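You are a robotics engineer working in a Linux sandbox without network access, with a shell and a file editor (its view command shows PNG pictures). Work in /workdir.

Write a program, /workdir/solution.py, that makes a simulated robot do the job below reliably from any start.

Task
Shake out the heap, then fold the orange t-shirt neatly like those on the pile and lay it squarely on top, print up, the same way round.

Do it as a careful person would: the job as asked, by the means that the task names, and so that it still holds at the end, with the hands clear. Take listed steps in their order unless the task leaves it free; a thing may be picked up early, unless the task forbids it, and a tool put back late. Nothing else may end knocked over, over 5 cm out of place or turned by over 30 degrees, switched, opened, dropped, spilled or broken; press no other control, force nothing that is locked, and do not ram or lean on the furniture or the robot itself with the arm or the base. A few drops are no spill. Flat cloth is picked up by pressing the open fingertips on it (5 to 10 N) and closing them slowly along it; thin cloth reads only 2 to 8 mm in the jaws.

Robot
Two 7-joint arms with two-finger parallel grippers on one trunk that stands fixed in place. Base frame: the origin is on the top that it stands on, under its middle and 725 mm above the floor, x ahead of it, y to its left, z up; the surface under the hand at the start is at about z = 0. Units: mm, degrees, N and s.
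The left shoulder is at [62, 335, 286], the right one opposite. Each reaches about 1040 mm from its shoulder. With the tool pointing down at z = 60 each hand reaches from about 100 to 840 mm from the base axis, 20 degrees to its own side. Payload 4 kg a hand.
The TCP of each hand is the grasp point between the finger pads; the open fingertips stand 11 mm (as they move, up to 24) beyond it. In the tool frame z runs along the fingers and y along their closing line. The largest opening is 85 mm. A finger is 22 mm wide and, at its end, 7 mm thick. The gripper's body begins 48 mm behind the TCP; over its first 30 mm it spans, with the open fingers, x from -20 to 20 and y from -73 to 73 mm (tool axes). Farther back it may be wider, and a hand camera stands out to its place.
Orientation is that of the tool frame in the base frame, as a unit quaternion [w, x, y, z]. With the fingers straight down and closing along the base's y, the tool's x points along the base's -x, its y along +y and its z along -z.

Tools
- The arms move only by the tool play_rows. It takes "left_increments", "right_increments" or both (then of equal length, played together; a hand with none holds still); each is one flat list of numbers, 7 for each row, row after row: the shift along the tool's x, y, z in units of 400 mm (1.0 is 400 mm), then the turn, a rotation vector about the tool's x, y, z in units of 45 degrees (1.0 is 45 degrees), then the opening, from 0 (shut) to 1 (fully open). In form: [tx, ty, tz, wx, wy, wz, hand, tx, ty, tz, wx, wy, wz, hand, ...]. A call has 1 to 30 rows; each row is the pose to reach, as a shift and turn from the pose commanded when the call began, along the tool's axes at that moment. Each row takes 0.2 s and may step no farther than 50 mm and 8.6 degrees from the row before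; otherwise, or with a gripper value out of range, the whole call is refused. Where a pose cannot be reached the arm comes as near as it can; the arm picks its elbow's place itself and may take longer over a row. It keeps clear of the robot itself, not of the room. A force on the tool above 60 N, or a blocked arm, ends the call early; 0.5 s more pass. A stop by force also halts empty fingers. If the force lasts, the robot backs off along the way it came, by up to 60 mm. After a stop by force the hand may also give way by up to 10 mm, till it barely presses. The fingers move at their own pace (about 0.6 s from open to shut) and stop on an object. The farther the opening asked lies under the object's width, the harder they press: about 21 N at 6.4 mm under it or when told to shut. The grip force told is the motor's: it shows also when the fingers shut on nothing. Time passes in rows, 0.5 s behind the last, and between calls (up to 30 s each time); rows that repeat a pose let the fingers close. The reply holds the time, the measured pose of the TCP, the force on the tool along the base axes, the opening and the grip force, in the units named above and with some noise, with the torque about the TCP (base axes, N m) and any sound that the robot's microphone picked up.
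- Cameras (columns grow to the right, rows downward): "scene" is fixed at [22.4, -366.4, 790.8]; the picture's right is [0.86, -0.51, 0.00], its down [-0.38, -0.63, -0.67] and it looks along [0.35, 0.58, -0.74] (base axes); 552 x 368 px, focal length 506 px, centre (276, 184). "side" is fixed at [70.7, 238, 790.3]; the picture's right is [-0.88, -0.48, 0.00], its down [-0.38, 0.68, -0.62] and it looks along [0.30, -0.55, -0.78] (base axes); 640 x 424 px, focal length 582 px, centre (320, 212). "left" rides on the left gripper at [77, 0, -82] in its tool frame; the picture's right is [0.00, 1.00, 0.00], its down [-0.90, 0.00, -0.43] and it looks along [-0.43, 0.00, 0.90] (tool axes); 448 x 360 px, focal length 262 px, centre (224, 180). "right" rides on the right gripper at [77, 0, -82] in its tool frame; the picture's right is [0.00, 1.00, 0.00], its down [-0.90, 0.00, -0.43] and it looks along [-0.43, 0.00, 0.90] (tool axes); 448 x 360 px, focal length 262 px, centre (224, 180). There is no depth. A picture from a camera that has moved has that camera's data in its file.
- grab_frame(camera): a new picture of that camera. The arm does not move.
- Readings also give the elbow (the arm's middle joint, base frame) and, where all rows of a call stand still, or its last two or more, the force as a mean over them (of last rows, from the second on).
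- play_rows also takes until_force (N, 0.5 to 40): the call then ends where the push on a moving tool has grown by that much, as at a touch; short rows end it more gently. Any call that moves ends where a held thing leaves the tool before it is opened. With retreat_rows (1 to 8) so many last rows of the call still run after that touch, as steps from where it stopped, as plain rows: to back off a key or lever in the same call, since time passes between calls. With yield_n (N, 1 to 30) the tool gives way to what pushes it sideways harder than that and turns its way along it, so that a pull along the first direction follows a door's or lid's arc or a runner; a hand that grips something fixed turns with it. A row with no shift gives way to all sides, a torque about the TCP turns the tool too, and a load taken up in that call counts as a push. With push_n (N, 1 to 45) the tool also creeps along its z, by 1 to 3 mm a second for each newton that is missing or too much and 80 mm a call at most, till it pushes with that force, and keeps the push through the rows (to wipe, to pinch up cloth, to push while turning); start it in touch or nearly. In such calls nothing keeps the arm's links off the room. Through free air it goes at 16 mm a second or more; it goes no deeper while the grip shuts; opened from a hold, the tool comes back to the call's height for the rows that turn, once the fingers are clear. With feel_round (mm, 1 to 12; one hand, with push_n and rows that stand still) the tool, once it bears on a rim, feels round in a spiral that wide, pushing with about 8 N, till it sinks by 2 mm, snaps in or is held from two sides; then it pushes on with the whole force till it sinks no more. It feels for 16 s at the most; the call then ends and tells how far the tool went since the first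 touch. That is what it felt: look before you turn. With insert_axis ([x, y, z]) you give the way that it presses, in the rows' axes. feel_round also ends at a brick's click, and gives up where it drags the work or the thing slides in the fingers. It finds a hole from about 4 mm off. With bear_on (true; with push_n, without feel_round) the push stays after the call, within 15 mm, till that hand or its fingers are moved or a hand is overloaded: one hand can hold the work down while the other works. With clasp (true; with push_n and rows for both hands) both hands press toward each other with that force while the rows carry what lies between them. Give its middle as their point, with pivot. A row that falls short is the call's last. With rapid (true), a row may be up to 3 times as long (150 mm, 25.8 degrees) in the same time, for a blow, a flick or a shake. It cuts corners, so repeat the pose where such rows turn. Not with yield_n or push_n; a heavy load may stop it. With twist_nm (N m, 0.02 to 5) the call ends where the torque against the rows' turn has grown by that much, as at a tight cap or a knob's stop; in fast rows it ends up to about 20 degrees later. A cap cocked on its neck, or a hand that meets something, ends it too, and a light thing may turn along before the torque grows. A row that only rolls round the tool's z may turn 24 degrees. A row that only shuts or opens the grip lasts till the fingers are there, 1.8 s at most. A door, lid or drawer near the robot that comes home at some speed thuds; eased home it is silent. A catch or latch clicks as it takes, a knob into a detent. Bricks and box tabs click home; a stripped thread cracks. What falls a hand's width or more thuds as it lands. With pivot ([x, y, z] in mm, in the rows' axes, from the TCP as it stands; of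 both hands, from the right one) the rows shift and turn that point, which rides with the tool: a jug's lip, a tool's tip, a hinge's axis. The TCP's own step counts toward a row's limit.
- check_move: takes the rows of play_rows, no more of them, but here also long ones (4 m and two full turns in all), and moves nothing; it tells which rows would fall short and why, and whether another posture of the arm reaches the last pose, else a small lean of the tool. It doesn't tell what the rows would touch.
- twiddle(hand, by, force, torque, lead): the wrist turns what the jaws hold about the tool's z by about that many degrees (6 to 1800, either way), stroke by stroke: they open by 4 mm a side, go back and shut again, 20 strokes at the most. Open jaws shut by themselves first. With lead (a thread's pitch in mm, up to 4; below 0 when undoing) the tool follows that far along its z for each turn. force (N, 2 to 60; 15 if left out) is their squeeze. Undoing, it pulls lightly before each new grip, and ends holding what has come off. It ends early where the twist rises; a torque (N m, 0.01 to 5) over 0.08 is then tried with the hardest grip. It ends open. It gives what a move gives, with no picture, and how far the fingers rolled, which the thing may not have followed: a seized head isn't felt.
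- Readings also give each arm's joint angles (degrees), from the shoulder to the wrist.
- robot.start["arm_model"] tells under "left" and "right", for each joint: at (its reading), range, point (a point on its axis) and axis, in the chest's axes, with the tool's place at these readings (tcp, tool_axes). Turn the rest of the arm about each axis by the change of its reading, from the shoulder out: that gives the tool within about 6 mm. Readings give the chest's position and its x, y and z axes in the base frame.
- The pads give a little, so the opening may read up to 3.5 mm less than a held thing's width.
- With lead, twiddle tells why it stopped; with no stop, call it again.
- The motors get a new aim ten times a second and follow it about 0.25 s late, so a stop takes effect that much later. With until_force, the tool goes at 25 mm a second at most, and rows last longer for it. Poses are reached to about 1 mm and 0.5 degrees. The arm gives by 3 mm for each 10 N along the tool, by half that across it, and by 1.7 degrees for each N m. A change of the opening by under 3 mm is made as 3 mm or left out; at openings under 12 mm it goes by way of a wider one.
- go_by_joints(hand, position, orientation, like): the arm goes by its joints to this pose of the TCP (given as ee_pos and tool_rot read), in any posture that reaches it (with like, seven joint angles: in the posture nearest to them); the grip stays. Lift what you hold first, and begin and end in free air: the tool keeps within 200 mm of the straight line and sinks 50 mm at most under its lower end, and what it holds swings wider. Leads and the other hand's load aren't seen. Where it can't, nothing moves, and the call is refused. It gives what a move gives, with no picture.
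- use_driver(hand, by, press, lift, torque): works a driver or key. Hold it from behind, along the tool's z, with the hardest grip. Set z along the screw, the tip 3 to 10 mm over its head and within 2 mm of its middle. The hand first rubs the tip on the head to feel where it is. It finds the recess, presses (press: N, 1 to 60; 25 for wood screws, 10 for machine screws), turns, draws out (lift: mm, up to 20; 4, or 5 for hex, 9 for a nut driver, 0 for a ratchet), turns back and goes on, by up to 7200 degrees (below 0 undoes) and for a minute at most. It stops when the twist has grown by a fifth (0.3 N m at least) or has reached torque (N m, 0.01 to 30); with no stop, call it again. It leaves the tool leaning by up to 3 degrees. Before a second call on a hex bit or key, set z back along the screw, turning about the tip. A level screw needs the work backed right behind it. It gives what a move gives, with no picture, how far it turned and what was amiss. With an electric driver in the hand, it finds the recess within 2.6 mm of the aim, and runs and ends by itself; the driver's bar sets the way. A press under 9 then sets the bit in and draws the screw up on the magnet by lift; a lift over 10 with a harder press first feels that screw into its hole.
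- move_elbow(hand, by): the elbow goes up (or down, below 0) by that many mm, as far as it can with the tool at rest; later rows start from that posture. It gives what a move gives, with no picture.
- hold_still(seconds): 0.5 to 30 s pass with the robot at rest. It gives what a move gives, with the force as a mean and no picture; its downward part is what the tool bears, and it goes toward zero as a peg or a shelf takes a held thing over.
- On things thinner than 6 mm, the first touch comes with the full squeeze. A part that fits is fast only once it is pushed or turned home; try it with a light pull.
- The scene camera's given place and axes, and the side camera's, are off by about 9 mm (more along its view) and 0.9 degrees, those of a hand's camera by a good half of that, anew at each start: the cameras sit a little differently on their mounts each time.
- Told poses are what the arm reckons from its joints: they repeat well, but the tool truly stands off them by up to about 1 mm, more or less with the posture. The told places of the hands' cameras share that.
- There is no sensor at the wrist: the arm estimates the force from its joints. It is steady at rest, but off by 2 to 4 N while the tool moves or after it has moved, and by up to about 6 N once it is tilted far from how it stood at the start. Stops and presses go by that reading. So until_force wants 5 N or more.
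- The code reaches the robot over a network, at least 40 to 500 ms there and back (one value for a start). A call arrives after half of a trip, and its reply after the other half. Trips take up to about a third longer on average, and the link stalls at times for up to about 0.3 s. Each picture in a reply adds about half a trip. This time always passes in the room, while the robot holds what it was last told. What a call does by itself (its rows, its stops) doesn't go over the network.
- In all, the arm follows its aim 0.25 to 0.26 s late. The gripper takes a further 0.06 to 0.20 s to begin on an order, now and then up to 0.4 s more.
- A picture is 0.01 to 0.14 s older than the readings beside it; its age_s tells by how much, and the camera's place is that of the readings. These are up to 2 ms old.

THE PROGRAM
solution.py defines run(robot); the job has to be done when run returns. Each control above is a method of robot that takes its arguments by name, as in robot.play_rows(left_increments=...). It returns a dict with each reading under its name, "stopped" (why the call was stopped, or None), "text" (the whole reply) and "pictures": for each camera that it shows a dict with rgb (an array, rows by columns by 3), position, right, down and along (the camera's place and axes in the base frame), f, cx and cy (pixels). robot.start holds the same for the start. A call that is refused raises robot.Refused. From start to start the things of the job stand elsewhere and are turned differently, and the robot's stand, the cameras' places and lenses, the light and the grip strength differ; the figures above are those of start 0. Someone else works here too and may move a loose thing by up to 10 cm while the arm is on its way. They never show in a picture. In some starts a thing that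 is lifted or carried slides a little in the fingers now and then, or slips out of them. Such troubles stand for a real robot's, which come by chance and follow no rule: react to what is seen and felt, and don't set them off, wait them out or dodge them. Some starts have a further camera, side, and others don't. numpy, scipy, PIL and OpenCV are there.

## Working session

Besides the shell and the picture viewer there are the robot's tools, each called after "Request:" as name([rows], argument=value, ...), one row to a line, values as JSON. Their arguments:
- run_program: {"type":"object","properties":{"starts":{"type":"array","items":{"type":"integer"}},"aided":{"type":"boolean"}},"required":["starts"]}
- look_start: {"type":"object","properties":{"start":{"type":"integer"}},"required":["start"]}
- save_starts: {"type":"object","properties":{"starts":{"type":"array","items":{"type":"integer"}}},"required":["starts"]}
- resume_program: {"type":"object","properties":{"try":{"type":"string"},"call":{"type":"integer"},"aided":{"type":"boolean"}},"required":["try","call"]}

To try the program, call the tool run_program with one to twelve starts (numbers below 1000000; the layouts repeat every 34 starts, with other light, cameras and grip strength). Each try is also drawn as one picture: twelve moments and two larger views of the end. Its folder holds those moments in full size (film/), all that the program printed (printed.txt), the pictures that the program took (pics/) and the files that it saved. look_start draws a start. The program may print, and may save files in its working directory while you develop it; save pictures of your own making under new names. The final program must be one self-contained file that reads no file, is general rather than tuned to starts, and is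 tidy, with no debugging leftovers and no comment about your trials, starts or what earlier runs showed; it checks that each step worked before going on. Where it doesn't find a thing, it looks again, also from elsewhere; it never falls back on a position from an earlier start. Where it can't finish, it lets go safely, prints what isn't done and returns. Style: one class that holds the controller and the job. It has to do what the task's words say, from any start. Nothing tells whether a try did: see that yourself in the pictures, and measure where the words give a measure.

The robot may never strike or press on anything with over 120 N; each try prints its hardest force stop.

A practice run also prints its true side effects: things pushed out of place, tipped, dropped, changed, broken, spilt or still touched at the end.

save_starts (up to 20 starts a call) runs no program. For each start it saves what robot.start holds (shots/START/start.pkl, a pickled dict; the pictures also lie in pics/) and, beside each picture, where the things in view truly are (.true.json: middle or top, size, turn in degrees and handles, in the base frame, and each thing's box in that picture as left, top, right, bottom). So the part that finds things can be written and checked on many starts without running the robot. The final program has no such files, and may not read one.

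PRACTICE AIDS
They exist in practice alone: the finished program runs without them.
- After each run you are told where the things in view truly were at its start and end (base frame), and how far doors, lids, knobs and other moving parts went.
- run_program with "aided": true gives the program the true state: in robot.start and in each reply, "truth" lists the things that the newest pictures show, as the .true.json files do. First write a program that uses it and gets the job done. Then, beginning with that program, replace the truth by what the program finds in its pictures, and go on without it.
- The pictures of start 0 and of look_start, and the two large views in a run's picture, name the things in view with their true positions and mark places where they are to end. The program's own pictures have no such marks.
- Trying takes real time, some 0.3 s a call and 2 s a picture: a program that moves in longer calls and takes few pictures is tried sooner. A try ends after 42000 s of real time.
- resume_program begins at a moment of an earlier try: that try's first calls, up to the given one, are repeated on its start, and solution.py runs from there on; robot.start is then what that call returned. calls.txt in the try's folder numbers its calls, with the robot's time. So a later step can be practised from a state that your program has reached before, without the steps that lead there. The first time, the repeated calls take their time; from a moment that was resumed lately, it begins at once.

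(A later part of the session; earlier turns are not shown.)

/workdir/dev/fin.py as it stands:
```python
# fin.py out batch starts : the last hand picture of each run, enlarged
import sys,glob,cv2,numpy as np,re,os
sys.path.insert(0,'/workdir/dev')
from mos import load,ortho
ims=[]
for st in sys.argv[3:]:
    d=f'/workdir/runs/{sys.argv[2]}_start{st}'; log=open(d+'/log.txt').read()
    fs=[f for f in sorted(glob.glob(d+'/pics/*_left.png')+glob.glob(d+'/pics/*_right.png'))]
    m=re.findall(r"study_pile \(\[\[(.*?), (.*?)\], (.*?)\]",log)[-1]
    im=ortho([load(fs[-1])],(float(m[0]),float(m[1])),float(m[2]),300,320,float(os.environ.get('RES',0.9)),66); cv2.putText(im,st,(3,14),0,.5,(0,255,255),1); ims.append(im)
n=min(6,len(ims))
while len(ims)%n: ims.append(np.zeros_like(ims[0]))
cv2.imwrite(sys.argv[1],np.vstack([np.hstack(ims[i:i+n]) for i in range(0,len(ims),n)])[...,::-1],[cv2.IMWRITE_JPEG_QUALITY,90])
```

View /tmp/a.jpg

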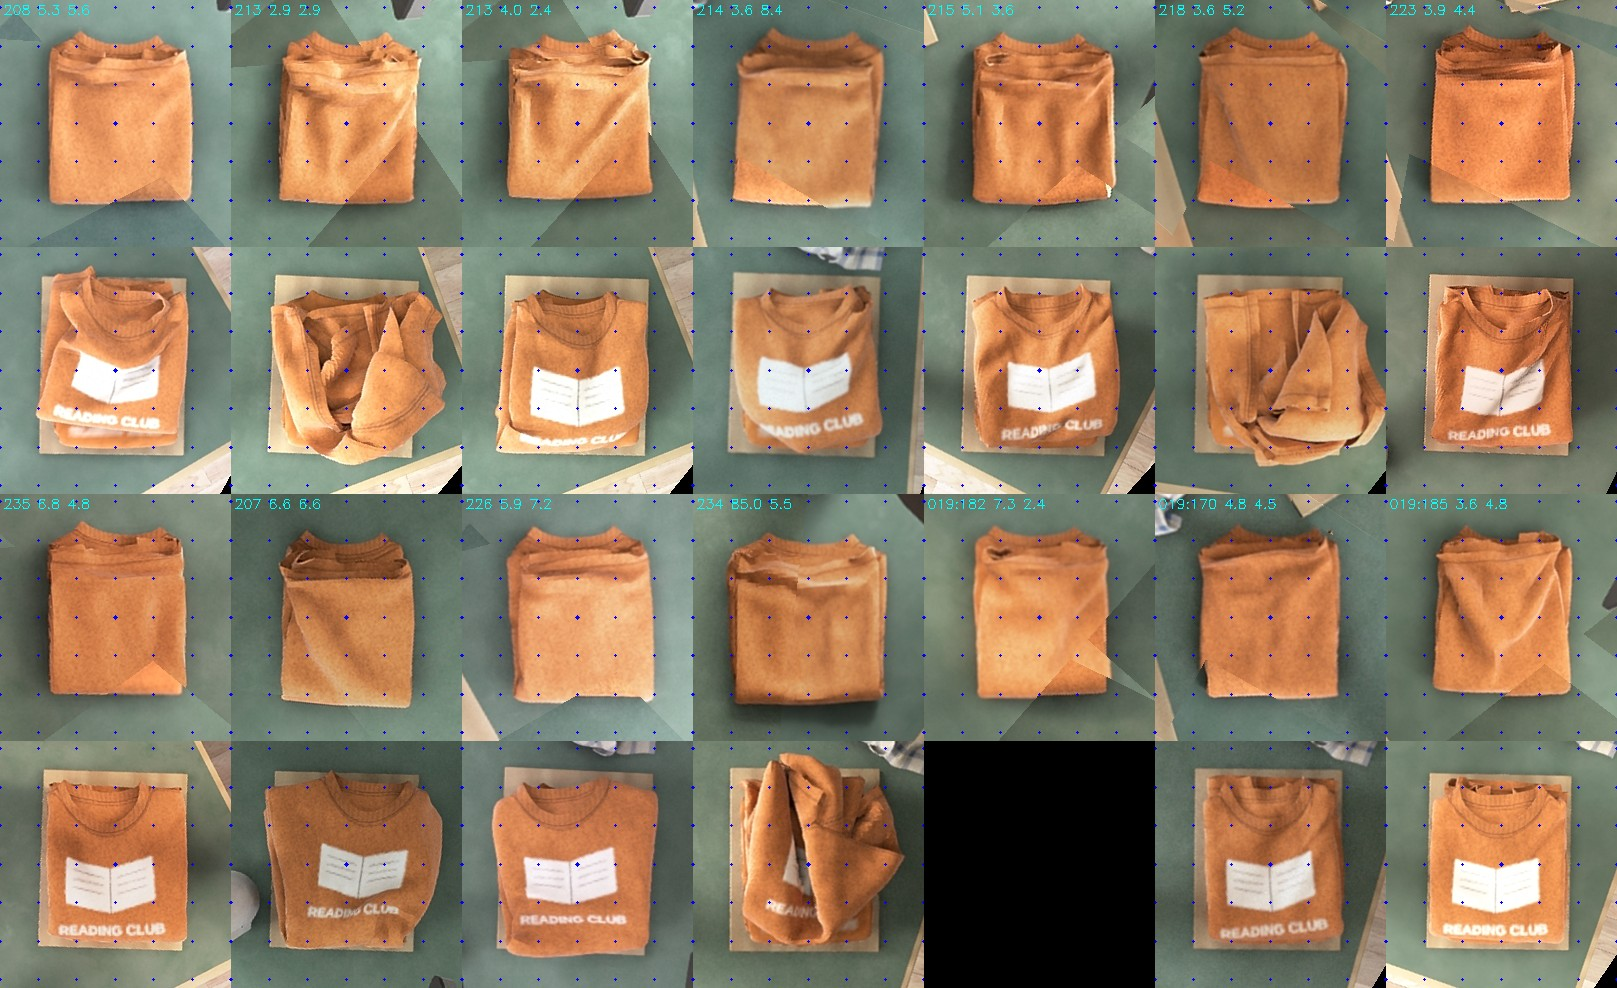

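```bash
cd /workdir; grep -n "def .*carry\|def stack\|def .*pile_paths\|def fold_up\|def .*drape\|def .*_paths" dev/main_009.py dev/main_012.py dev/main_013.py dev/main_015.py; sed -n "/def carry_paths/,/^    def /p" dev/main_015.py | head -40; sed -n "/def stack/,/^    def /p" dev/main_013.py | head -30; for b in 013 015; do ls -d runs/${b}_* | sed 's/.*start//' | tr '\n' ' '; echo; done; RES=1.3 python3 dev/fin.py /tmp/b.jpg 013 $(ls -d runs/013_* | sed 's/.*start//'); RES=1.3 python3 dev/fin.py /tmp/c.jpg 015 $(ls -d runs/015_* | sed 's/.*start//');  python3 -c "
import cv2,numpy as np
cv2.imwrite('/tmp/a.jpg',np.vstack([cv2.imread('/tmp/b.jpg'),cv2.imread('/tmp/c.jpg')]))"
```

```text
dev/main_009.py:704:    def shake_paths(self, tips, inset, frame):
dev/main_009.py:717:    def relay_paths(self, hem, edges, inset, frame, flip):
dev/main_009.py:737:    def carry_path(self, bundle, length, depth):
dev/main_009.py:969:    def stack(self, frame):
dev/main_012.py:730:    def shake_paths(self, tips, inset, frame):
dev/main_012.py:743:    def relay_paths(self, hem, edges, inset, frame, flip):
dev/main_012.py:768:    def carry_paths(self, fold, corners, length, inset, flip):
dev/main_012.py:1021:    def fold_up(self, frame):
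dev/main_012.py:1033:    def stack(self, frame):
dev/main_013.py:761:    def shake_paths(self, tips, inset, frame):
dev/main_013.py:774:    def relay_paths(self, hem, edges, inset, frame, flip):
dev/main_013.py:798:    def carry_paths(self, end, corners, length, inset):
dev/main_013.py:1065:    def fold_up(self, frame):
dev/main_013.py:1077:    def stack(self, frame):
dev/main_015.py:782:    def shake_paths(self, tips, inset, hang, frame):
dev/main_015.py:795:    def relay_paths(self, hem, edges, inset, frame, flip):
dev/main_015.py:818:    def carry_paths(self, end, corners, length, inset, level):
dev/main_015.py:1098:    def fold_up(self, frame, rest):
dev/main_015.py:1109:    def stack(self, frame):
    def carry_paths(self, end, corners, length, inset, level):
        """The folded shirt is lifted by the corners of its fold, turned over and laid on the pile, its collar first."""
        hang, top = length - corners[:, 1].mean() - inset / 2, length + CARRY_DRAG
        goal = (world(self.pile, (0, -length / 2)), end[1] + wrap(self.pile[1] + 180 - end[1]))
        pivot = self.shoulder[self.carrier(self.pile[0])][:2]
        a, b = world(end, (0, 0.8 * hang)) - pivot, world(goal, (0, -top)) - pivot
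        frames = [(pivot + (norm(a) + t * (norm(b) - norm(a))) * unit(bearing(a) + t * wrap(bearing(b) - bearing(a))),
                   end[1] + t * (goal[1] - end[1])) for t in (0, 0.25, 0.5, 0.75)]
        paths = []
        for corner, side in zip(corners, (-1, 1)):
            x, last = corner[0] + side * CARRY_TAUT, corner[1] + inset / 2
            pick = self.laid_out(end, [self.edge_grip(corner, inset, CARRY_TIP), (x, 0.3 * hang, 0.5 * hang, 0, 0.25)])
            swing = [self.laid_out(frame, [(x, 0, hang + level + 30, 0, 0.6 + 0.1 * k)]) for k, frame in enumerate(frames)]
            lay = self.laid_out(goal, [(x, -y, z + level, 0, stage) for y, z, stage in (
                (top, hang + 15, 1), (top - 10, hang - 8, 1), (top - 0.45 * (top - last), 0.6 * hang, 1.4),
                (last + 0.17 * hang, 0.28 * hang, 1.85), (last, CARRY_LANDING, 2))])
            paths.append(np.concatenate([pick, *swing, lay]))
        return paths

    # ---- where to fold

    def pattern(self):
    def stack(self, frame):
        """Lays the folded shirt on the pile."""
        for attempt in range(3):
            self.study_pile(self.pile[0])
            end = (frame[0], frame[1] + 180 * (BY_FOLD == TOP_DOWN))
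            x, y = local(end, self.cloth).T
            end = (world(end, (np.percentile(x, (3, 97)).mean(), np.percentile(y, 1))), end[1])
            corners = self.corners(end, 8 + CARRY_IN)
            paths = self.carry_paths(end, corners, np.ptp(np.percentile(y, (1, 99.8))), CARRY_INSET + 4 * attempt)
            _, want, plan, hands = self.share(paths, way_round(CARRYING, not TOP_DOWN))
            edges = {hand: (world(end, corner), unit(path[0, 3])) for hand, corner, path in zip(hands, corners, paths)}
            if self.pinch(plan, want, edges, check=attempt < 2, slack=50):
                if not self.lay({hand: plan[hand][3:-2] for hand in hands}):
                    raise RuntimeError("the folded shirt slipped out of the fingers")
                return
            self.see_shirt(self.cloth, 12)
        raise RuntimeError("the folded shirt can't be picked up")

    def inspect(self):
10 12 13 17 26 27 30 31 33 4 6 8 
11 12 16 18 2 20 24 25 28 29 33 8 
```

View /tmp/a.jpg

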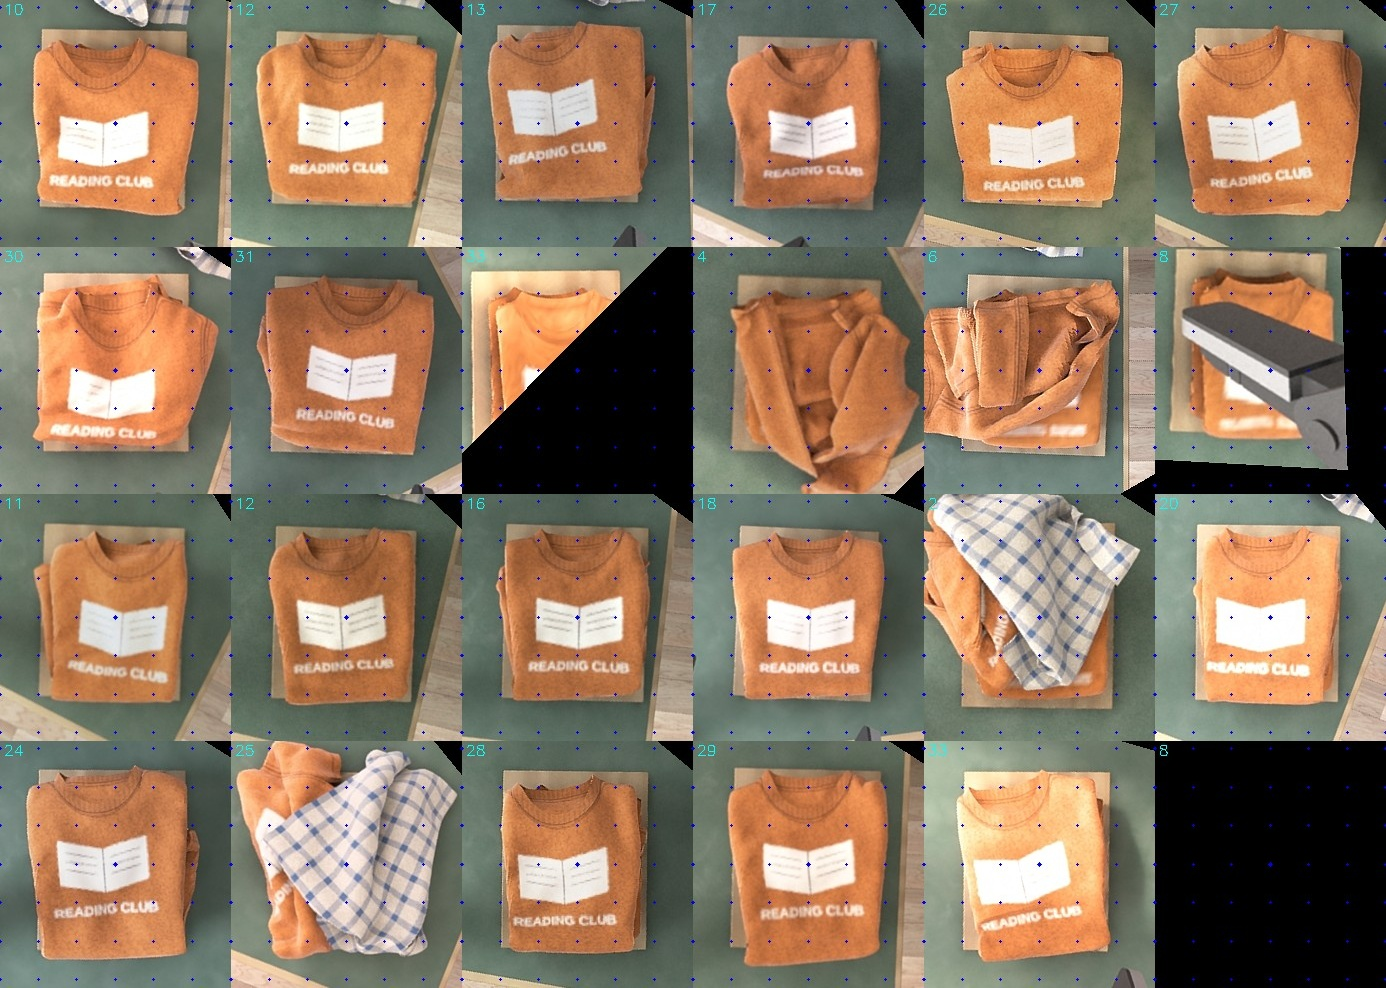

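```bash
cd /workdir; ls; ls dev; ls runs | tail -30; wc -l dev/main.py; for s in 11 12 16 18 20 24 28 29 33 2 25; do echo "== $s"; head -1 runs/015_start$s/log.txt | cut -c1-300; done
```

```text
dev
pics
runs
shots
solution.py
start0
__pycache__
allfp.sh
allmock.sh
build.sh
cls.py
clv.py
colours.py
core.py
core2.py
cv.py
ed.py
ends.py
fin.py
fl.py
fp.py
hold.py
hv.py
kin.py
lay.py
lib.py
lib2.py
list.py
list2.py
list3.py
m_scene0.jpg
m_scene1.jpg
m_scene2.jpg
m_side0.jpg
m_side1.jpg
m_side2.jpg
main.py
main_009.py
main_012.py
main_013.py
main_015.py
main_016.py
main_017.py
main_020.py
mock.py
mock2.py
mont.py
mos.py
neck.py
o0.jpg
o1.jpg
o2.jpg
ortho.py
pdata.py
pick.py
piles.json
pinches.py
place.py
ptest.py
pv.py
scat.py
score.py
shots.py
sp.py
spv.py
stages.py
sum.sh
sym.py
t.jpg
t2.jpg
t_kin.py
tc.py
tile.py
tv.py
variants.py
variants0.py
wall.py
wc.npz
why.py
wrap.py
wv.py
016_start151
016_start157
016_start158
016_start159
016_start161
016_start168
019_start170
019_start171
019_start172
019_start173
019_start174
019_start176
019_start181
019_start182
019_start183
019_start185
019_start195
019_start202
020_start207
020_start208
020_start213
020_start214
020_start215
020_start218
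020_start221
020_start223
020_start226
020_start231
020_start234
020_start235
1319 dev/main.py
== 11
[   0   0.0] 11 None
== 12
[   0   0.0] 12 {'HEM_WIDTH': 0.87, 'SHOULDER_WIDTH': 0.87, 'CARRY_DRAG': 70}
== 16
[   0   0.0] 16 {'HEM_WIDTH': 0.93, 'SHOULDER_WIDTH': 0.86}
== 18
[   0   0.0] 18 {'HEM_WIDTH': 0.85, 'SHOULDER_WIDTH': 0.92}
== 20
[   0   0.0] 20 {'HEM_WIDTH': 0.87, 'SHOULDER_WIDTH': 0.87}
== 24
[   0   0.0] 24 {'ROLL': True, 'HEM_WIDTH': 1.03, 'SHOULDER_WIDTH': 0.86}
== 28
[   0   0.0] 28 {'CARRY_DRAG': 20}
== 29
[   0   0.0] 29 {'LONGER': 12}
== 33
[   0   0.0] 33 {'CARRY_TIP': 16, 'CARRY_INSET': 38}
== 2
[   0   0.0] 2 None
== 25
[   0   0.0] 25 {'ROLL': True, 'HEM_WIDTH': 1.0, 'SHOULDER_WIDTH': 0.88, 'CARRY_DRAG': 25}
```

```bash
cd /workdir; sed -n 1,520p dev/main.py
```

```text
"""Shakes out a crumpled t-shirt, folds it like those on the pile and lays it on top of them.

Lengths are in mm and angles in degrees, in the base frame. A pose of a hand is
[x, y, z, yaw, lean x, lean y, opening], a way is a list of poses. A frame on the table is
(origin, heading), with y along the heading and x to the right of it; a shirt's frame has its
origin in the middle of the hem and heads for the collar.
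"""
from collections import namedtuple
from itertools import permutations, product

import cv2
import numpy as np
from scipy import ndimage
from scipy.spatial.transform import Rotation

HANDS = ("left", "right")
SIDE = {"left": 1, "right": -1}
OPEN, AJAR = 85.0, 26.0
FINGERTIP = 24.0
UPPER_ARM, FOREARM, HAND = 421.0, 314.0, 309.5
CAMERA = np.array([77.0, 0.0, -82.0])
# Balls (x, y, z, radius) that cover the hand, in the tool frame; RADII adds those of the arm.
HAND_BALLS = np.array([
    [0, 0, -12, 14], [0, 46, -58, 24], [0, -46, -58, 24], [0, 0, -100, 42], [80, 0, -85, 28],
    [-45, 0, -125, 24], [48, 24, -175, 30], [48, -24, -175, 30], [0, 0, -170, 46],
    [0, 0, -240, 46], [0, 0, -310, 52]], float)
RADII = np.r_[HAND_BALLS[:, 3], 45, 50, 64, 52, 52]
ELBOW_SHARE = np.r_[np.zeros(len(HAND_BALLS)), 1, 2, 3, 2, 1] / 3
CLEARANCE = 22.0
SILL_FROM_END = 680.0
PILE_RIM = np.array([10.0, 13.0])
RAISED = np.array([0, 0, 70.0, 0, 0, 0, 0])

UNSEEN, OTHER, MAT, WOOD, CLOTH = range(5)
FINGER_GREY = np.array([1.045, 1.0, 0.985])
CELL = 2.5
GRID = np.stack(np.meshgrid(np.arange(-350, 950, CELL), np.arange(-950, 650, CELL), indexing="ij"), -1)

# The outline of half a t-shirt, in widths and lengths of the folded one.
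PATTERN = np.array([(0, 0), (0.85, 0), (0.85, 1.12), (1.05, 1.12), (1.2, 1.42), (0.8, 1.7), (0.3, 1.88), (0, 1.88)])

# How a hand may stand during a gesture: least, most and best value and the cost of a degree off it, for
# the half turn of the hand, its yaw, and its pitch and lean at the pinch, aloft and at the release.
FOLDING = np.array([(0, 1, 0.5, 0), (-25, 25, 0, 0.15), (-35, 35, 0, 0.06), (-3, 2, 0, 0.5), (-50, 50, 0, 0.02),
                    (-40, 45, 5, 0.02), (-45, 45, 0, 0.05), (-25, 45, 30, 0.08)]).T
HANGING = np.array([(0, 1, 0.5, 0), (-25, 25, 0, 0.15), (-35, 35, 0, 0.06), (-3, 2, 0, 0.5), (-60, 60, 0, 0.03),
                    (-65, 65, 0, 0.02), (-45, 45, 0, 0.04), (-45, 45, 20, 0.04)]).T
CARRYING = np.array([(0, 1, 0.5, 0), (-20, 20, 0, 0.15), (-30, 30, 0, 0.1), (-3, 2, 0, 0.5), (-80, 80, 0, 0.015),
                     (-70, 70, 10, 0.015), (-55, 55, 0, 0.05), (-45, 55, 40, 0.08)]).T
BALANCING = np.array([(0, 1, 0.5, 0), (-8, 8, 0, 0.3), (-6, 6, 0, 0.3), (-3, 2, 0, 0.5), (-6, 6, 0, 0.3),
                      (-50, 50, -10, 0.015), (-6, 6, 0, 0.3), (-20, 50, 28, 0.08)]).T

CUFF_INSET, CUFF_SPAN, CUFF_DRAG = 24, 420, 50
HEM_DRAG, DIP = 55, 290
INSET, FOLD_LIFT, OVERSHOOT, EDGE_TIP, PRESS = 26, 0.9, 10, 3, 8
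HALF_INSET, HALF_TIP, HEM_SHORT = 28, 6, 36
CARRY_LANDING, CARRY_TAUT = 16, 3

# A way to hold the folded shirt: at which end (0 is the collar's, 180 the fold's), how far from its sides (None is
# one hand in the middle), how deep and how far tipped the pinch is, how far the free end is dragged on the pile,
# the shares of the pile's width to fold the hem and the shoulders to, and what choosing it costs.
Hold = namedtuple("Hold", "end margins inset tip drag widths cost")
BY_SHOULDERS = Hold(0, (17, 17), 38, 16, 25, (0.96, 0.96), 0)
BY_FOLD = Hold(180, (12, 12), 30, 10, 55, (0.92, 0.87), 14)
HOLDS = [BY_SHOULDERS, BY_FOLD, BY_FOLD._replace(margins=(12, 42), cost=18), BY_FOLD._replace(margins=(42, 12), cost=18)]
ONE_HANDED = BY_FOLD._replace(margins=None, widths=(1.0, 1.0), cost=55)


def unit(angle):
    return np.stack([np.cos(np.radians(angle)), np.sin(np.radians(angle))], -1)


def bearing(v):
    return np.degrees(np.arctan2(v[..., 1], v[..., 0]))


def wrap(angle):
    return (angle + 180) % 360 - 180


def left_of(v):
    return np.stack([-v[..., 1], v[..., 0]], -1)


def norm(v):
    return np.sqrt((v * v).sum(-1))


def over(x):
    return np.maximum(x, 0)


def dear(want):
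    """What a want of margin costs."""
    return want + want ** 2 / 12


def acos(x):
    return np.degrees(np.arccos(np.clip(x, -1, 1)))


def world(frame, points):
    return frame[0] + np.asarray(points) @ unit(frame[1] + np.array([-90, 0]))


def local(frame, points):
    return (points - frame[0]) @ unit(frame[1] + np.array([-90, 0])).T


def swung(pivot, start, end, shares):
    """Points on the way from one place to another, round a pivot."""
    a, b, shares = start - pivot, end - pivot, np.array(shares)
    return pivot + (norm(a) + shares * (norm(b) - norm(a)))[:, None] * unit(bearing(a) + shares * wrap(bearing(b) - bearing(a)))


def axis_of(points):
    """The bearing of the line along which these points spread the most."""
    return bearing(np.linalg.eigh(np.cov(points.T))[1][:, 1])


def lookup(chart, points):
    index = np.clip(np.round((points - GRID[0, 0]) / CELL).astype(int), 0, np.array(chart.shape) - 1)
    return chart[index[..., 0], index[..., 1]]


def attitude(poses):
    """The tool's axes at these poses, as the columns of rotation matrices."""
    flat = poses.reshape(-1, 7)
    zero = np.zeros(len(flat))
    lean = Rotation.from_rotvec(np.c_[-flat[:, 5], flat[:, 4], zero], degrees=True)
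    yaw = Rotation.from_rotvec(np.c_[zero, zero, flat[:, 3]], degrees=True)
    return ((lean * yaw).as_matrix() * [-1, 1, -1]).reshape(*poses.shape[:-1], 3, 3)


def as_pose(place, axes, opening):
    lean = unit(bearing(-axes[:, 2])) * acos(-axes[2, 2])
    upright = Rotation.from_rotvec([lean[1], -lean[0], 0], degrees=True).apply(-axes[:, 0])
    return np.r_[place, bearing(upright), lean, opening]


def drawn_back(poses, by):
    """These poses, moved back along the fingers."""
    poses = np.array(poses, float)
    poses[..., :3] -= by * attitude(poses)[..., 2]
    return poses


def gesture(path, tilts):
    """Ways of a hand, one for each row of tilts, whose fingertips follow a path, with approach and retreat.

    The path's rows are x, y, z, the bearing of the closing line, the stage (0 at the pinch,
    1 aloft, 2 at the release), the opening and by how much the outer finger is tipped down.
    """
    closing = unit(path[:, 3])
    blend = over(1 - np.abs(path[:, 4] - np.arange(3)[:, None]))
    ways = np.zeros((len(tilts), len(path), 7))
    ways[..., :3], ways[..., 6] = path[:, :3], path[:, 5]
    ways[..., 3] = path[:, 3] + 90 + 180 * np.round(tilts[:, :1]) + tilts[:, 1:2]
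    pitch, lean = tilts[:, 2::2] @ blend, tilts[:, 3::2] @ blend - path[:, 6]
    ways[..., 4:6] = pitch[..., None] * left_of(closing) + lean[..., None] * closing
    ways = drawn_back(ways, FINGERTIP)
    before, after = drawn_back(ways[:, :1], 45), drawn_back(ways[:, -1:], 40)
    after[..., 6] = AJAR
    return np.concatenate([before + RAISED, before, ways, after, after + RAISED], 1)


def between(ways, step, turn):
    """These ways with poses put in, so that all move together in steps no longer than those given."""
    legs = np.diff(ways, axis=-2)
    lean, yaw = norm(legs[..., 4:6]), np.abs(legs[..., 3])
    need = np.maximum(norm(legs[..., :3]) / step, (np.hypot(yaw, lean) + 0.3 * np.minimum(yaw, lean)) / turn)
    counts = np.ceil(need.max(tuple(range(need.ndim - 1)))).clip(1).astype(int)
    poses = [ways[..., k, :] + legs[..., k, :] * (i + 1) / n for k, n in enumerate(counts) for i in range(n)]
    return np.stack([ways[..., 0, :]] + poses, -2)


def white_balance(picture):
    """The gains that give the grey fingers, the darkest things at the picture's foot, their usual colour."""
    foot = cv2.GaussianBlur(picture["rgb"].astype(np.float32), (0, 0), 1.5)[-70:].reshape(-1, 3)
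    low, high = np.percentile(foot.sum(1), (8, 28))
    fingers = foot[(foot.sum(1) >= low) & (foot.sum(1) <= high)].mean(0)
    return FINGER_GREY * fingers[1] / fingers


def classify(picture):
    """What each pixel shows, told by its colour."""
    rgb = cv2.GaussianBlur(picture["rgb"].astype(np.float32) / 255, (0, 0), 0.9)
    light, red, yellow = cv2.split(cv2.cvtColor(rgb, cv2.COLOR_RGB2Lab))
    warmth = np.hypot(red, yellow) / (light + 16)
    cloth = (red > np.interp(light, [20, 40, 60, 70, 78, 85], [10.5, 14.5, 17.5, 15.5, 11.5, 7])) & (yellow > red)
    if (cloth & (red > 20)).any():
        # Where sunlight saturates the red channel, only the other two tell the cloth from wood.
        spread = rgb[..., 1] - rgb[..., 2]
        glaring = spread > max(0.87 * np.percentile(spread[cloth & (red > 20)], 90), 0.24)
        cloth = np.where((rgb[..., 0] > 0.95) & (light > 78), glaring, cloth)
    mat = (red < -3) & (red < -0.3 * yellow) & (light > 12) & ((light < 80) | (rgb[..., 1] > rgb[..., 0] + 0.012) & (red < -6))
    wood = (warmth > 0.15) & (yellow > 8) & ~cloth & ~mat
    if wood.any():
        wood &= warmth > 0.65 * np.percentile(warmth[wood], 70)
    wood |= (rgb[..., 0] > 0.985) & (rgb[..., 1] > 0.95) & (yellow > 12)
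    return np.select([cloth, mat, wood], [CLOTH, MAT, WOOD], OTHER).astype(np.uint8)


def flatten(picture, height, image=None):
    """What the picture (or an image made of it) shows at each cell of the grid, taken to lie at this height."""
    ray = np.dstack([GRID, np.full(GRID.shape[:2], height)]) - picture["position"]
    scale = picture["f"] / np.maximum(ray @ picture["along"], 1.0)
    column = ray @ picture["right"] * scale + picture["cx"] - 0.5
    row = ray @ picture["down"] * scale + picture["cy"] - 0.5
    image = classify(picture) if image is None else image
    return cv2.remap(image, column.astype(np.float32), row.astype(np.float32), cv2.INTER_NEAREST)


def mosaic(pictures, height):
    """One chart of several pictures; each cell comes from the steepest view that isn't hidden."""
    charts = np.array([flatten(p, height) for p in pictures])
    doubt = np.array([norm(GRID - np.array(p["position"][:2])) for p in pictures])
    doubt += 2000 * (charts == OTHER) + 4000 * (charts == UNSEEN)
    return np.take_along_axis(charts, doubt.argmin(0)[None], 0)[0]


def patches(mask, least_area):
    """The connected parts of a mask, with their holes filled, the largest first."""
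    labels, _ = ndimage.label(ndimage.binary_opening(mask, iterations=2))
    areas = np.bincount(labels.ravel())[1:] * CELL ** 2
    return [ndimage.binary_fill_holes(labels == k + 1) for k in np.argsort(-areas) if areas[k] > least_area]


def cut_off(chart, patch):
    return (chart[ndimage.binary_dilation(patch, iterations=3)] == UNSEEN).any()


def hull(mask):
    rim = cv2.convexHull(np.argwhere(mask)[:, ::-1].astype(np.int32))
    return cv2.fillConvexPoly(np.zeros(mask.shape, np.uint8), rim, 1) > 0


def print_on(chart, patch):
    """The points of the print, a white spot well within this patch of cloth, or None."""
    depth = CELL * ndimage.distance_transform_edt(patch)
    spots = [GRID[spot] for spot in patches(patch & (chart == OTHER), 2500)]
    return next((spot for spot in spots if lookup(depth, spot.mean(0)) > 45), None)


def printed_patch(picture, height, near):
    """The points of the printed cloth nearest to a place and those of its print, or None."""
    chart = flatten(picture, height)
    found = [(patch, print_on(chart, patch)) for patch in map(hull, patches(ndimage.binary_closing(chart == CLOTH, iterations=2), 12000))]
    found = [item for item in found if item[1] is not None]
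    if not found:
        return None
    patch, printed = min(found, key=lambda item: norm(item[1].mean(0) - near))
    # In sunlight the cloth and the board under it come to look alike, but the board stays the paler.
    depth = flatten(picture, height, cv2.cvtColor(cv2.GaussianBlur(picture["rgb"], (0, 0), 0.9), cv2.COLOR_RGB2HSV)[..., 1])
    board = ndimage.binary_dilation(patch, iterations=8) & ~patch & (chart == WOOD)
    deep = depth > (np.median(depth[patch & (chart == CLOTH)]) + np.median(np.r_[depth[board], 0])) / 2
    deep = ndimage.binary_opening(deep & (chart >= WOOD) & ndimage.binary_dilation(patch, iterations=4), iterations=2)
    return GRID[hull(deep)], printed


def corners(frame, cloth, margins):
    """Where to pinch the end of the cloth that is farthest behind this frame, so far from its left and right side."""
    x, y = local(frame, cloth).T
    places = np.percentile(x[y < y.min() + 75], (2, 98)) + np.multiply(margins, (1, -1))
    return np.array([(at, y[np.abs(x - at) < 6].min()) for at in places])


class ShirtFolder:
    """Drives both arms, reads the cameras and does the job."""

    def __init__(self, robot):
        self.robot, self.now = robot, robot.start
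        chest, axes = np.array(self.now["chest position"]), np.array(self.now["chest axes"])
        self.arm, self.shoulder = {}, {}
        for hand in HANDS:
            model = self.now["arm_model"][hand]
            axis, point = np.array(model["axis"]) @ axes, np.array(model["point"]) @ axes + chest
            axis /= norm(axis)[:, None]
            self.arm[hand] = dict(
                at=np.array(model["at"]), range=np.array(model["range"]), point=point, axis=axis,
                cross=np.cross(np.eye(3), axis[:, None]), tcp=np.array(model["tcp"]) @ axes + chest,
                tool=(np.array(model["tool_axes"]) @ axes).T)
            self.shoulder[hand] = np.r_[point[0, :2], point[1, 2]]
        self.opening = {hand: OPEN for hand in HANDS}
        self.random = np.random.default_rng(0)
        self.wall = self.space = self.mat = None
        self.sill = -np.inf
        self.things = np.full(GRID.shape[:2], 1000.0)
        self.pile = self.pile_size = self.pile_print = None
        self.pile_height = 50.0
        self.cloth, self.clutter, self.print_up = None, None, False
        self.good_tilts, self.usable_holds = {}, []
        self.squint = {hand: np.zeros(2) for hand in HANDS}
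        self.gains = {hand: white_balance(self.now["pictures"][hand]) for hand in HANDS}

    # ---- readings

    def joints(self, hand):
        return np.array(self.now[hand + "_joint angles"], float)

    def rotation(self, hand):
        return Rotation.from_quat(np.roll(self.now[hand + "_tool_rot"], -1))

    def pose(self, hand):
        return as_pose(self.now[hand + "_ee_pos"], self.rotation(hand).as_matrix(), self.opening[hand])

    def holds(self, hands):
        return all(self.now[hand + "_grip_width"] > 0.5 for hand in hands)

    def corrected(self, hand, picture):
        """The picture without its camera's colour cast and squint."""
        curves = [np.interp(picture["rgb"][..., k], (0, 160, 255), (0, 160 * gain, 255)) for k, gain in enumerate(self.gains[hand])]
        rgb = np.dstack(curves).round().astype(np.uint8)
        return dict(picture, rgb=rgb, cx=picture["cx"] + self.squint[hand][0], cy=picture["cy"] + self.squint[hand][1])

    def picture(self, hand):
        return self.corrected(hand, self.robot.grab_frame(camera=hand)["pictures"][hand])

    # ---- the model of the arms

    def chain(self, hand, q):
        """The tool's place and axes, and each joint's point and axis, at the joint angles q."""
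        arm = self.arm[hand]
        turns = np.moveaxis(np.radians(q - arm["at"]), -1, 0)[..., None, None]
        rot, shift = np.broadcast_to(np.eye(3), q.shape[:-1] + (3, 3)), np.zeros(3)
        points, axes = [], []
        for point, axis, cross, turn in zip(arm["point"], arm["axis"], arm["cross"], turns):
            points.append(rot @ point + shift)
            axes.append(rot @ axis)
            rot = rot @ (np.eye(3) + np.sin(turn) * cross + (1 - np.cos(turn)) * (cross @ cross))
            shift = points[-1] - rot @ point
        return rot @ arm["tcp"] + shift, rot @ arm["tool"], np.stack(points, -2), np.stack(axes, -2)

    def follow(self, hand, q, place, goal):
        """The joint angles nearest to q that bring the tool to a pose close by."""
        for _ in range(2):
            tcp, tool, points, axes = self.chain(hand, q)
            error = np.concatenate([(place - tcp) / 1000, np.cross(tool, goal, axis=-2).sum(-1) / 2], -1)
            effect = np.concatenate([np.cross(axes, (tcp[..., None, :] - points) / 1000), axes], -1)
            step = effect @ np.linalg.solve(np.swapaxes(effect, -1, -2) @ effect + 1e-4 * np.eye(6), error[..., None])
            q = q + np.clip(np.degrees(step[..., 0]), -30, 30)
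        return q

    def solve(self, hand, poses):
        """The joint angles for these poses with the elbow up."""
        goal = attitude(poses)
        wrist = poses[..., :3] - HAND * goal[..., 2] - self.shoulder[hand]
        far = np.clip(norm(wrist), 200, UPPER_ARM + FOREARM - 5)
        q = np.zeros(poses.shape)
        q[..., 0] = -SIDE[hand] * bearing(wrist)
        q[..., 1] = acos(wrist[..., 2] / norm(wrist))
        q[..., 1] -= acos((UPPER_ARM ** 2 + far ** 2 - FOREARM ** 2) / (2 * UPPER_ARM * far))
        q[..., 3] = 180 - acos((UPPER_ARM ** 2 + FOREARM ** 2 - far ** 2) / (2 * UPPER_ARM * FOREARM))
        rest = np.swapaxes(self.chain(hand, q)[1], -1, -2) @ goal
        q[..., 4] = SIDE[hand] * bearing(-rest[..., :2, 2])
        q[..., 5] = acos(rest[..., 2, 2])
        q[..., 6] = -SIDE[hand] * bearing(rest[..., 2, :2])
        return self.follow(hand, q, poses[..., :3], goal)

    def track(self, hand, q, ways):
        """The joint angles along these ways, as the arm takes them from q."""
        goals, angles = attitude(ways), []
        for k in range(ways.shape[-2]):
            q = self.follow(hand, q, ways[..., k, :3], goals[..., k, :, :])
            angles.append(q)
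        return np.stack(angles, -2)

    def balls(self, hand, q):
        tcp, tool, points, _ = self.chain(hand, q)
        elbow, wrist = points[..., 3, :], points[..., 5, :]
        links = [wrist + (elbow - wrist) * t for t in (1 / 3, 2 / 3, 1)]
        links += [elbow + (self.shoulder[hand] - elbow) * t for t in (1 / 3, 2 / 3)]
        gripper = tcp[..., None, :] + HAND_BALLS[:, :3] @ np.swapaxes(tool, -1, -2)
        return np.concatenate([gripper, np.stack(links, -2)], -2)

    def room(self, hand, balls, sway):
        """How far an arm's balls keep from the wall and its sill, the robot's stand and the table's things."""
        x, y, z = np.moveaxis(balls, -1, 0)
        along, wall = np.moveaxis(-local(self.wall, balls[..., :2]), -1, 0)
        sill = np.sqrt(over(wall - 62) ** 2 + over(np.abs(z - 185) - 20) ** 2 + over(self.sill - along) ** 2)
        foot = np.sqrt(over(np.abs(x + 25) - 65) ** 2 + y ** 2 + over(z - 100) ** 2) - 32
        mast = np.hypot(np.hypot(x + 0.3 * over(z - 110), y), over(z - 900)) - 22
        gap = np.minimum.reduce([wall - sway[..., None] * ELBOW_SHARE, sill, foot, mast]) - RADII
        for side, shoulder in self.shoulder.items():
            n = len(HAND_BALLS) if side == hand else len(RADII)
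            column = np.hypot(norm(balls[..., :n, :2] - shoulder[:2]), over(z[..., :n] - shoulder[2])) - 55
            gap[..., :n] = np.minimum(gap[..., :n], np.minimum(column, norm(balls[..., :n, :] - shoulder) - 78) - RADII[:n])
        below = np.minimum(z, np.hypot(lookup(self.things, balls[..., :2]), over(z - 45))) + 15 - RADII
        return np.minimum(gap.min(-1), below[..., 1:].min(-1))

    @staticmethod
    def apart(a, b):
        square = (a * a).sum(-1)[..., :, None] + (b * b).sum(-1)[..., None, :] - 2 * a @ np.swapaxes(b, -1, -2)
        return (np.sqrt(over(square)) - RADII[:, None] - RADII).min((-1, -2))

    def ease(self, hand, q):
        """The least margin of each posture, in clearance or its worth in joint travel, and its balls."""
        low, high = self.arm[hand]["range"].T
        balls = self.balls(hand, q)
        travel = np.minimum(q - low, high - q) * [3, 3, 3, 7, 3, 4, 3]
        margins = [travel.min(-1), 2 * (q[..., 3] - 12), 14 + np.abs(q[..., 5])]
        # The elbow's place is the less certain, the farther it has swung out and the straighter the wrist is.
        sway = 2 * np.abs(q[..., 2]) + 3 * over(35 - np.abs(q[..., 5]))
        return np.minimum.reduce(margins + [self.room(hand, balls, sway)]), balls

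    # ---- planning

    def rate(self, hand, ways, bias):
        """The best of these ways for one arm: their numbers, want of margin, cost and balls."""
        count = ways.shape[1]
        timed = between(np.dstack([ways, np.tile(np.arange(count), (len(ways), 1))]), 120, 30)
        poses = timed[..., :7]
        q = self.track(hand, self.solve(hand, ways[:, 0]), poses)
        ease, balls = self.ease(hand, q)
        miss = norm(self.chain(hand, q)[0] - poses[..., :3]).max(1)
        jump = np.abs(np.diff(q, axis=1)).max((1, 2), initial=0)
        want = np.maximum.reduce([over(CLEARANCE - ease.min(1)), miss - 3, (jump - 55) / 2])
        cost = dear(want) + bias + 0.03 * over(50 - ease.min(1))
        best = np.argsort(cost)[:50]
        moments = np.arange(0, count - 0.9, 0.5)
        shares = np.array([np.interp(moments, timed[0, :, 7], one) for one in np.eye(poses.shape[1])])
        return best, want[best], cost[best], np.einsum("wpbx,pm->wmbx", balls[best], shares, optimize=True)

    def rests(self, hand):
        """Places where a hand may wait while the other works."""
        poses = np.array([np.r_[self.shoulder[hand][:2] + far * unit(angle), 360, angle + 180, 0, 0, OPEN]
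                          for far in (300, 420) for angle in range(-120, 121, 20)])
        effort = np.abs(self.solve(hand, poses) - self.joints(hand))
        return poses[:, None], 0.015 * (effort.max(1) + effort[:, 0])

    def pair(self, left, right):
        """Of two arms' rated ways, the pair that fits best: its cost, want of margin and the ways' numbers."""
        alone = left[2][:, None] + right[2]
        best = (np.inf,)
        for chunk in np.array_split(np.argsort(alone, axis=None), alone.size // 60 + 1)[:12]:
            i, j = np.unravel_index(chunk, alone.shape)
            if alone[i[0], j[0]] >= best[0]:
                break
            clash = over(CLEARANCE - self.apart(left[3][i], right[3][j]).min(-1))
            cost = alone[i, j] + dear(clash)
            k = cost.argmin()
            want = max(left[1][i[k]], right[1][j[k]], clash[k])
            best = min(best, (cost[k], want, left[0][i[k]], right[0][j[k]]))
        return best

    def choose(self, options):
        """From (ways, bias) for one hand or both, the ways that fit best together; an idle hand gets a rest."""
        options = {hand: options.get(hand) or self.rests(hand) for hand in HANDS}
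        numbers = self.pair(*(self.rate(hand, *options[hand]) for hand in HANDS))[2:]
        return {hand: options[hand][0][k] for hand, k in zip(HANDS, numbers)}

    def fit(self, paths, style, rounds, enough=0):
        """Searches the hands' tilts for these paths (hand -> path): gives the cost, want of margin and ways."""
        least, most, best, weight = style
        tilts, ways, rated = {}, {}, {}
        known = {hand: self.good_tilts.setdefault((hand, style.tobytes()), []) for hand in paths}
        for hand in HANDS:
            if hand in paths:
                fresh = best + (self.random.uniform(least, most, (64, 8)) - best) * self.random.uniform(0.3, 1, (64, 1))
                tilts[hand] = np.array(known[hand][-24:] + list(fresh))[:64]
            else:
                ways[hand], bias = self.rests(hand)
                rated[hand] = self.rate(hand, ways[hand], bias)
        for k in range(rounds):
            for hand, path in paths.items():
                ways[hand] = gesture(path, tilts[hand])
                rated[hand] = self.rate(hand, ways[hand], np.abs(tilts[hand] - best) @ weight)
            cost, want, *numbers = self.pair(rated["left"], rated["right"])
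            if want < enough or want > 110 - 20 * min(k, 3) or k == rounds - 1:
                break
            for hand in paths:
                parents = tilts[hand][np.r_[[numbers[HANDS.index(hand)]] * 40, np.repeat(rated[hand][0][:8], 3)]]
                change = self.random.normal(0, 0.25 * 0.75 ** k, parents.shape) * (self.random.random(parents.shape) < 0.5)
                change[0] = 0
                tilts[hand] = np.clip(parents + change * (most - least), least, most)
        if want < CLEARANCE:
            for hand in paths:
                known[hand].append(tilts[hand][numbers[HANDS.index(hand)]])
        return cost, want, {hand: ways[hand][k] for hand, k in zip(HANDS, numbers)}

    def share(self, paths, style, rough=False):
        """Gives one or two paths to the hands that do them best: the cost, want of margin, ways and hands."""
        orders = sorted(permutations(HANDS, len(paths)), key=lambda hands: sum(
            norm(path[:, :2] - self.shoulder[hand][:2]).mean() for hand, path in zip(hands, paths)))
        best = (np.inf,)
        for k, hands in enumerate(orders * (1 if rough else 12)):
            found = self.fit(dict(zip(hands, paths)), style, *((4, 2) if rough else (8,)))
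            best = min(best, (*found, hands), key=lambda item: item[0])
            if best[1] < (8 if rough else k - 3):
                break
        return best

    def margin(self, tracks):
        """The least margin while the arms go through these joint angles; near its ends a way may be as tight as they."""
        found = {hand: self.ease(hand, track) for hand, track in tracks.items()}
        done = {hand: np.r_[0, np.cumsum(norm(np.diff(track, axis=0)))] for hand, track in tracks.items()}
        gaps = [(self.apart(found["left"][1], found["right"][1]), done["left"] + done["right"])]
        for hand in HANDS:
            gaps += [(found[hand][0], done[hand]), (found[hand][1][:, 0, 2] - 135, done[hand])]
        return min(np.min(gap + np.maximum(over(CLEARANCE - gap[0]) * over(1 - gone / 90),
                                           over(CLEARANCE - gap[-1]) * over(1 - (gone[-1] - gone) / 90))) for gap, gone in gaps)

    def route_margin(self, route):
        tracks = {hand: self.joints(hand)[None] for hand in HANDS}
        for leg in route:
            tracks = {hand: np.r_[track, np.linspace(track[-1], leg.get(hand, track[-1]), 20)] for hand, track in tracks.items()}
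        return self.margin(tracks)

    def with_stop(self, route, hand, end):
        """The route with a random stop for this arm, drawn in and raised, before it goes to its end."""
        via = self.joints(hand) + (end - self.joints(hand)) * self.random.uniform(0.1, 0.9)
        lift, bend = self.random.uniform(-15, 30), self.random.uniform(70, 125)
        via[:6] = via[0] + self.random.uniform(-50, 40), lift, 0, bend, 0, min(180 - lift - bend, 100)
        k = self.random.integers([leg.get(hand) is end for leg in route].index(True) + 1)
        return route[:k] + [{hand: via}] + route[k:]

    def route(self, ends, detour):
        """Legs (hand -> joint angles) that lead to these postures through free air."""
        plain = [[ends]] + [[{hand: ends[hand]} for hand in order] for order in permutations(ends)]
        best, margin = None, -np.inf
```

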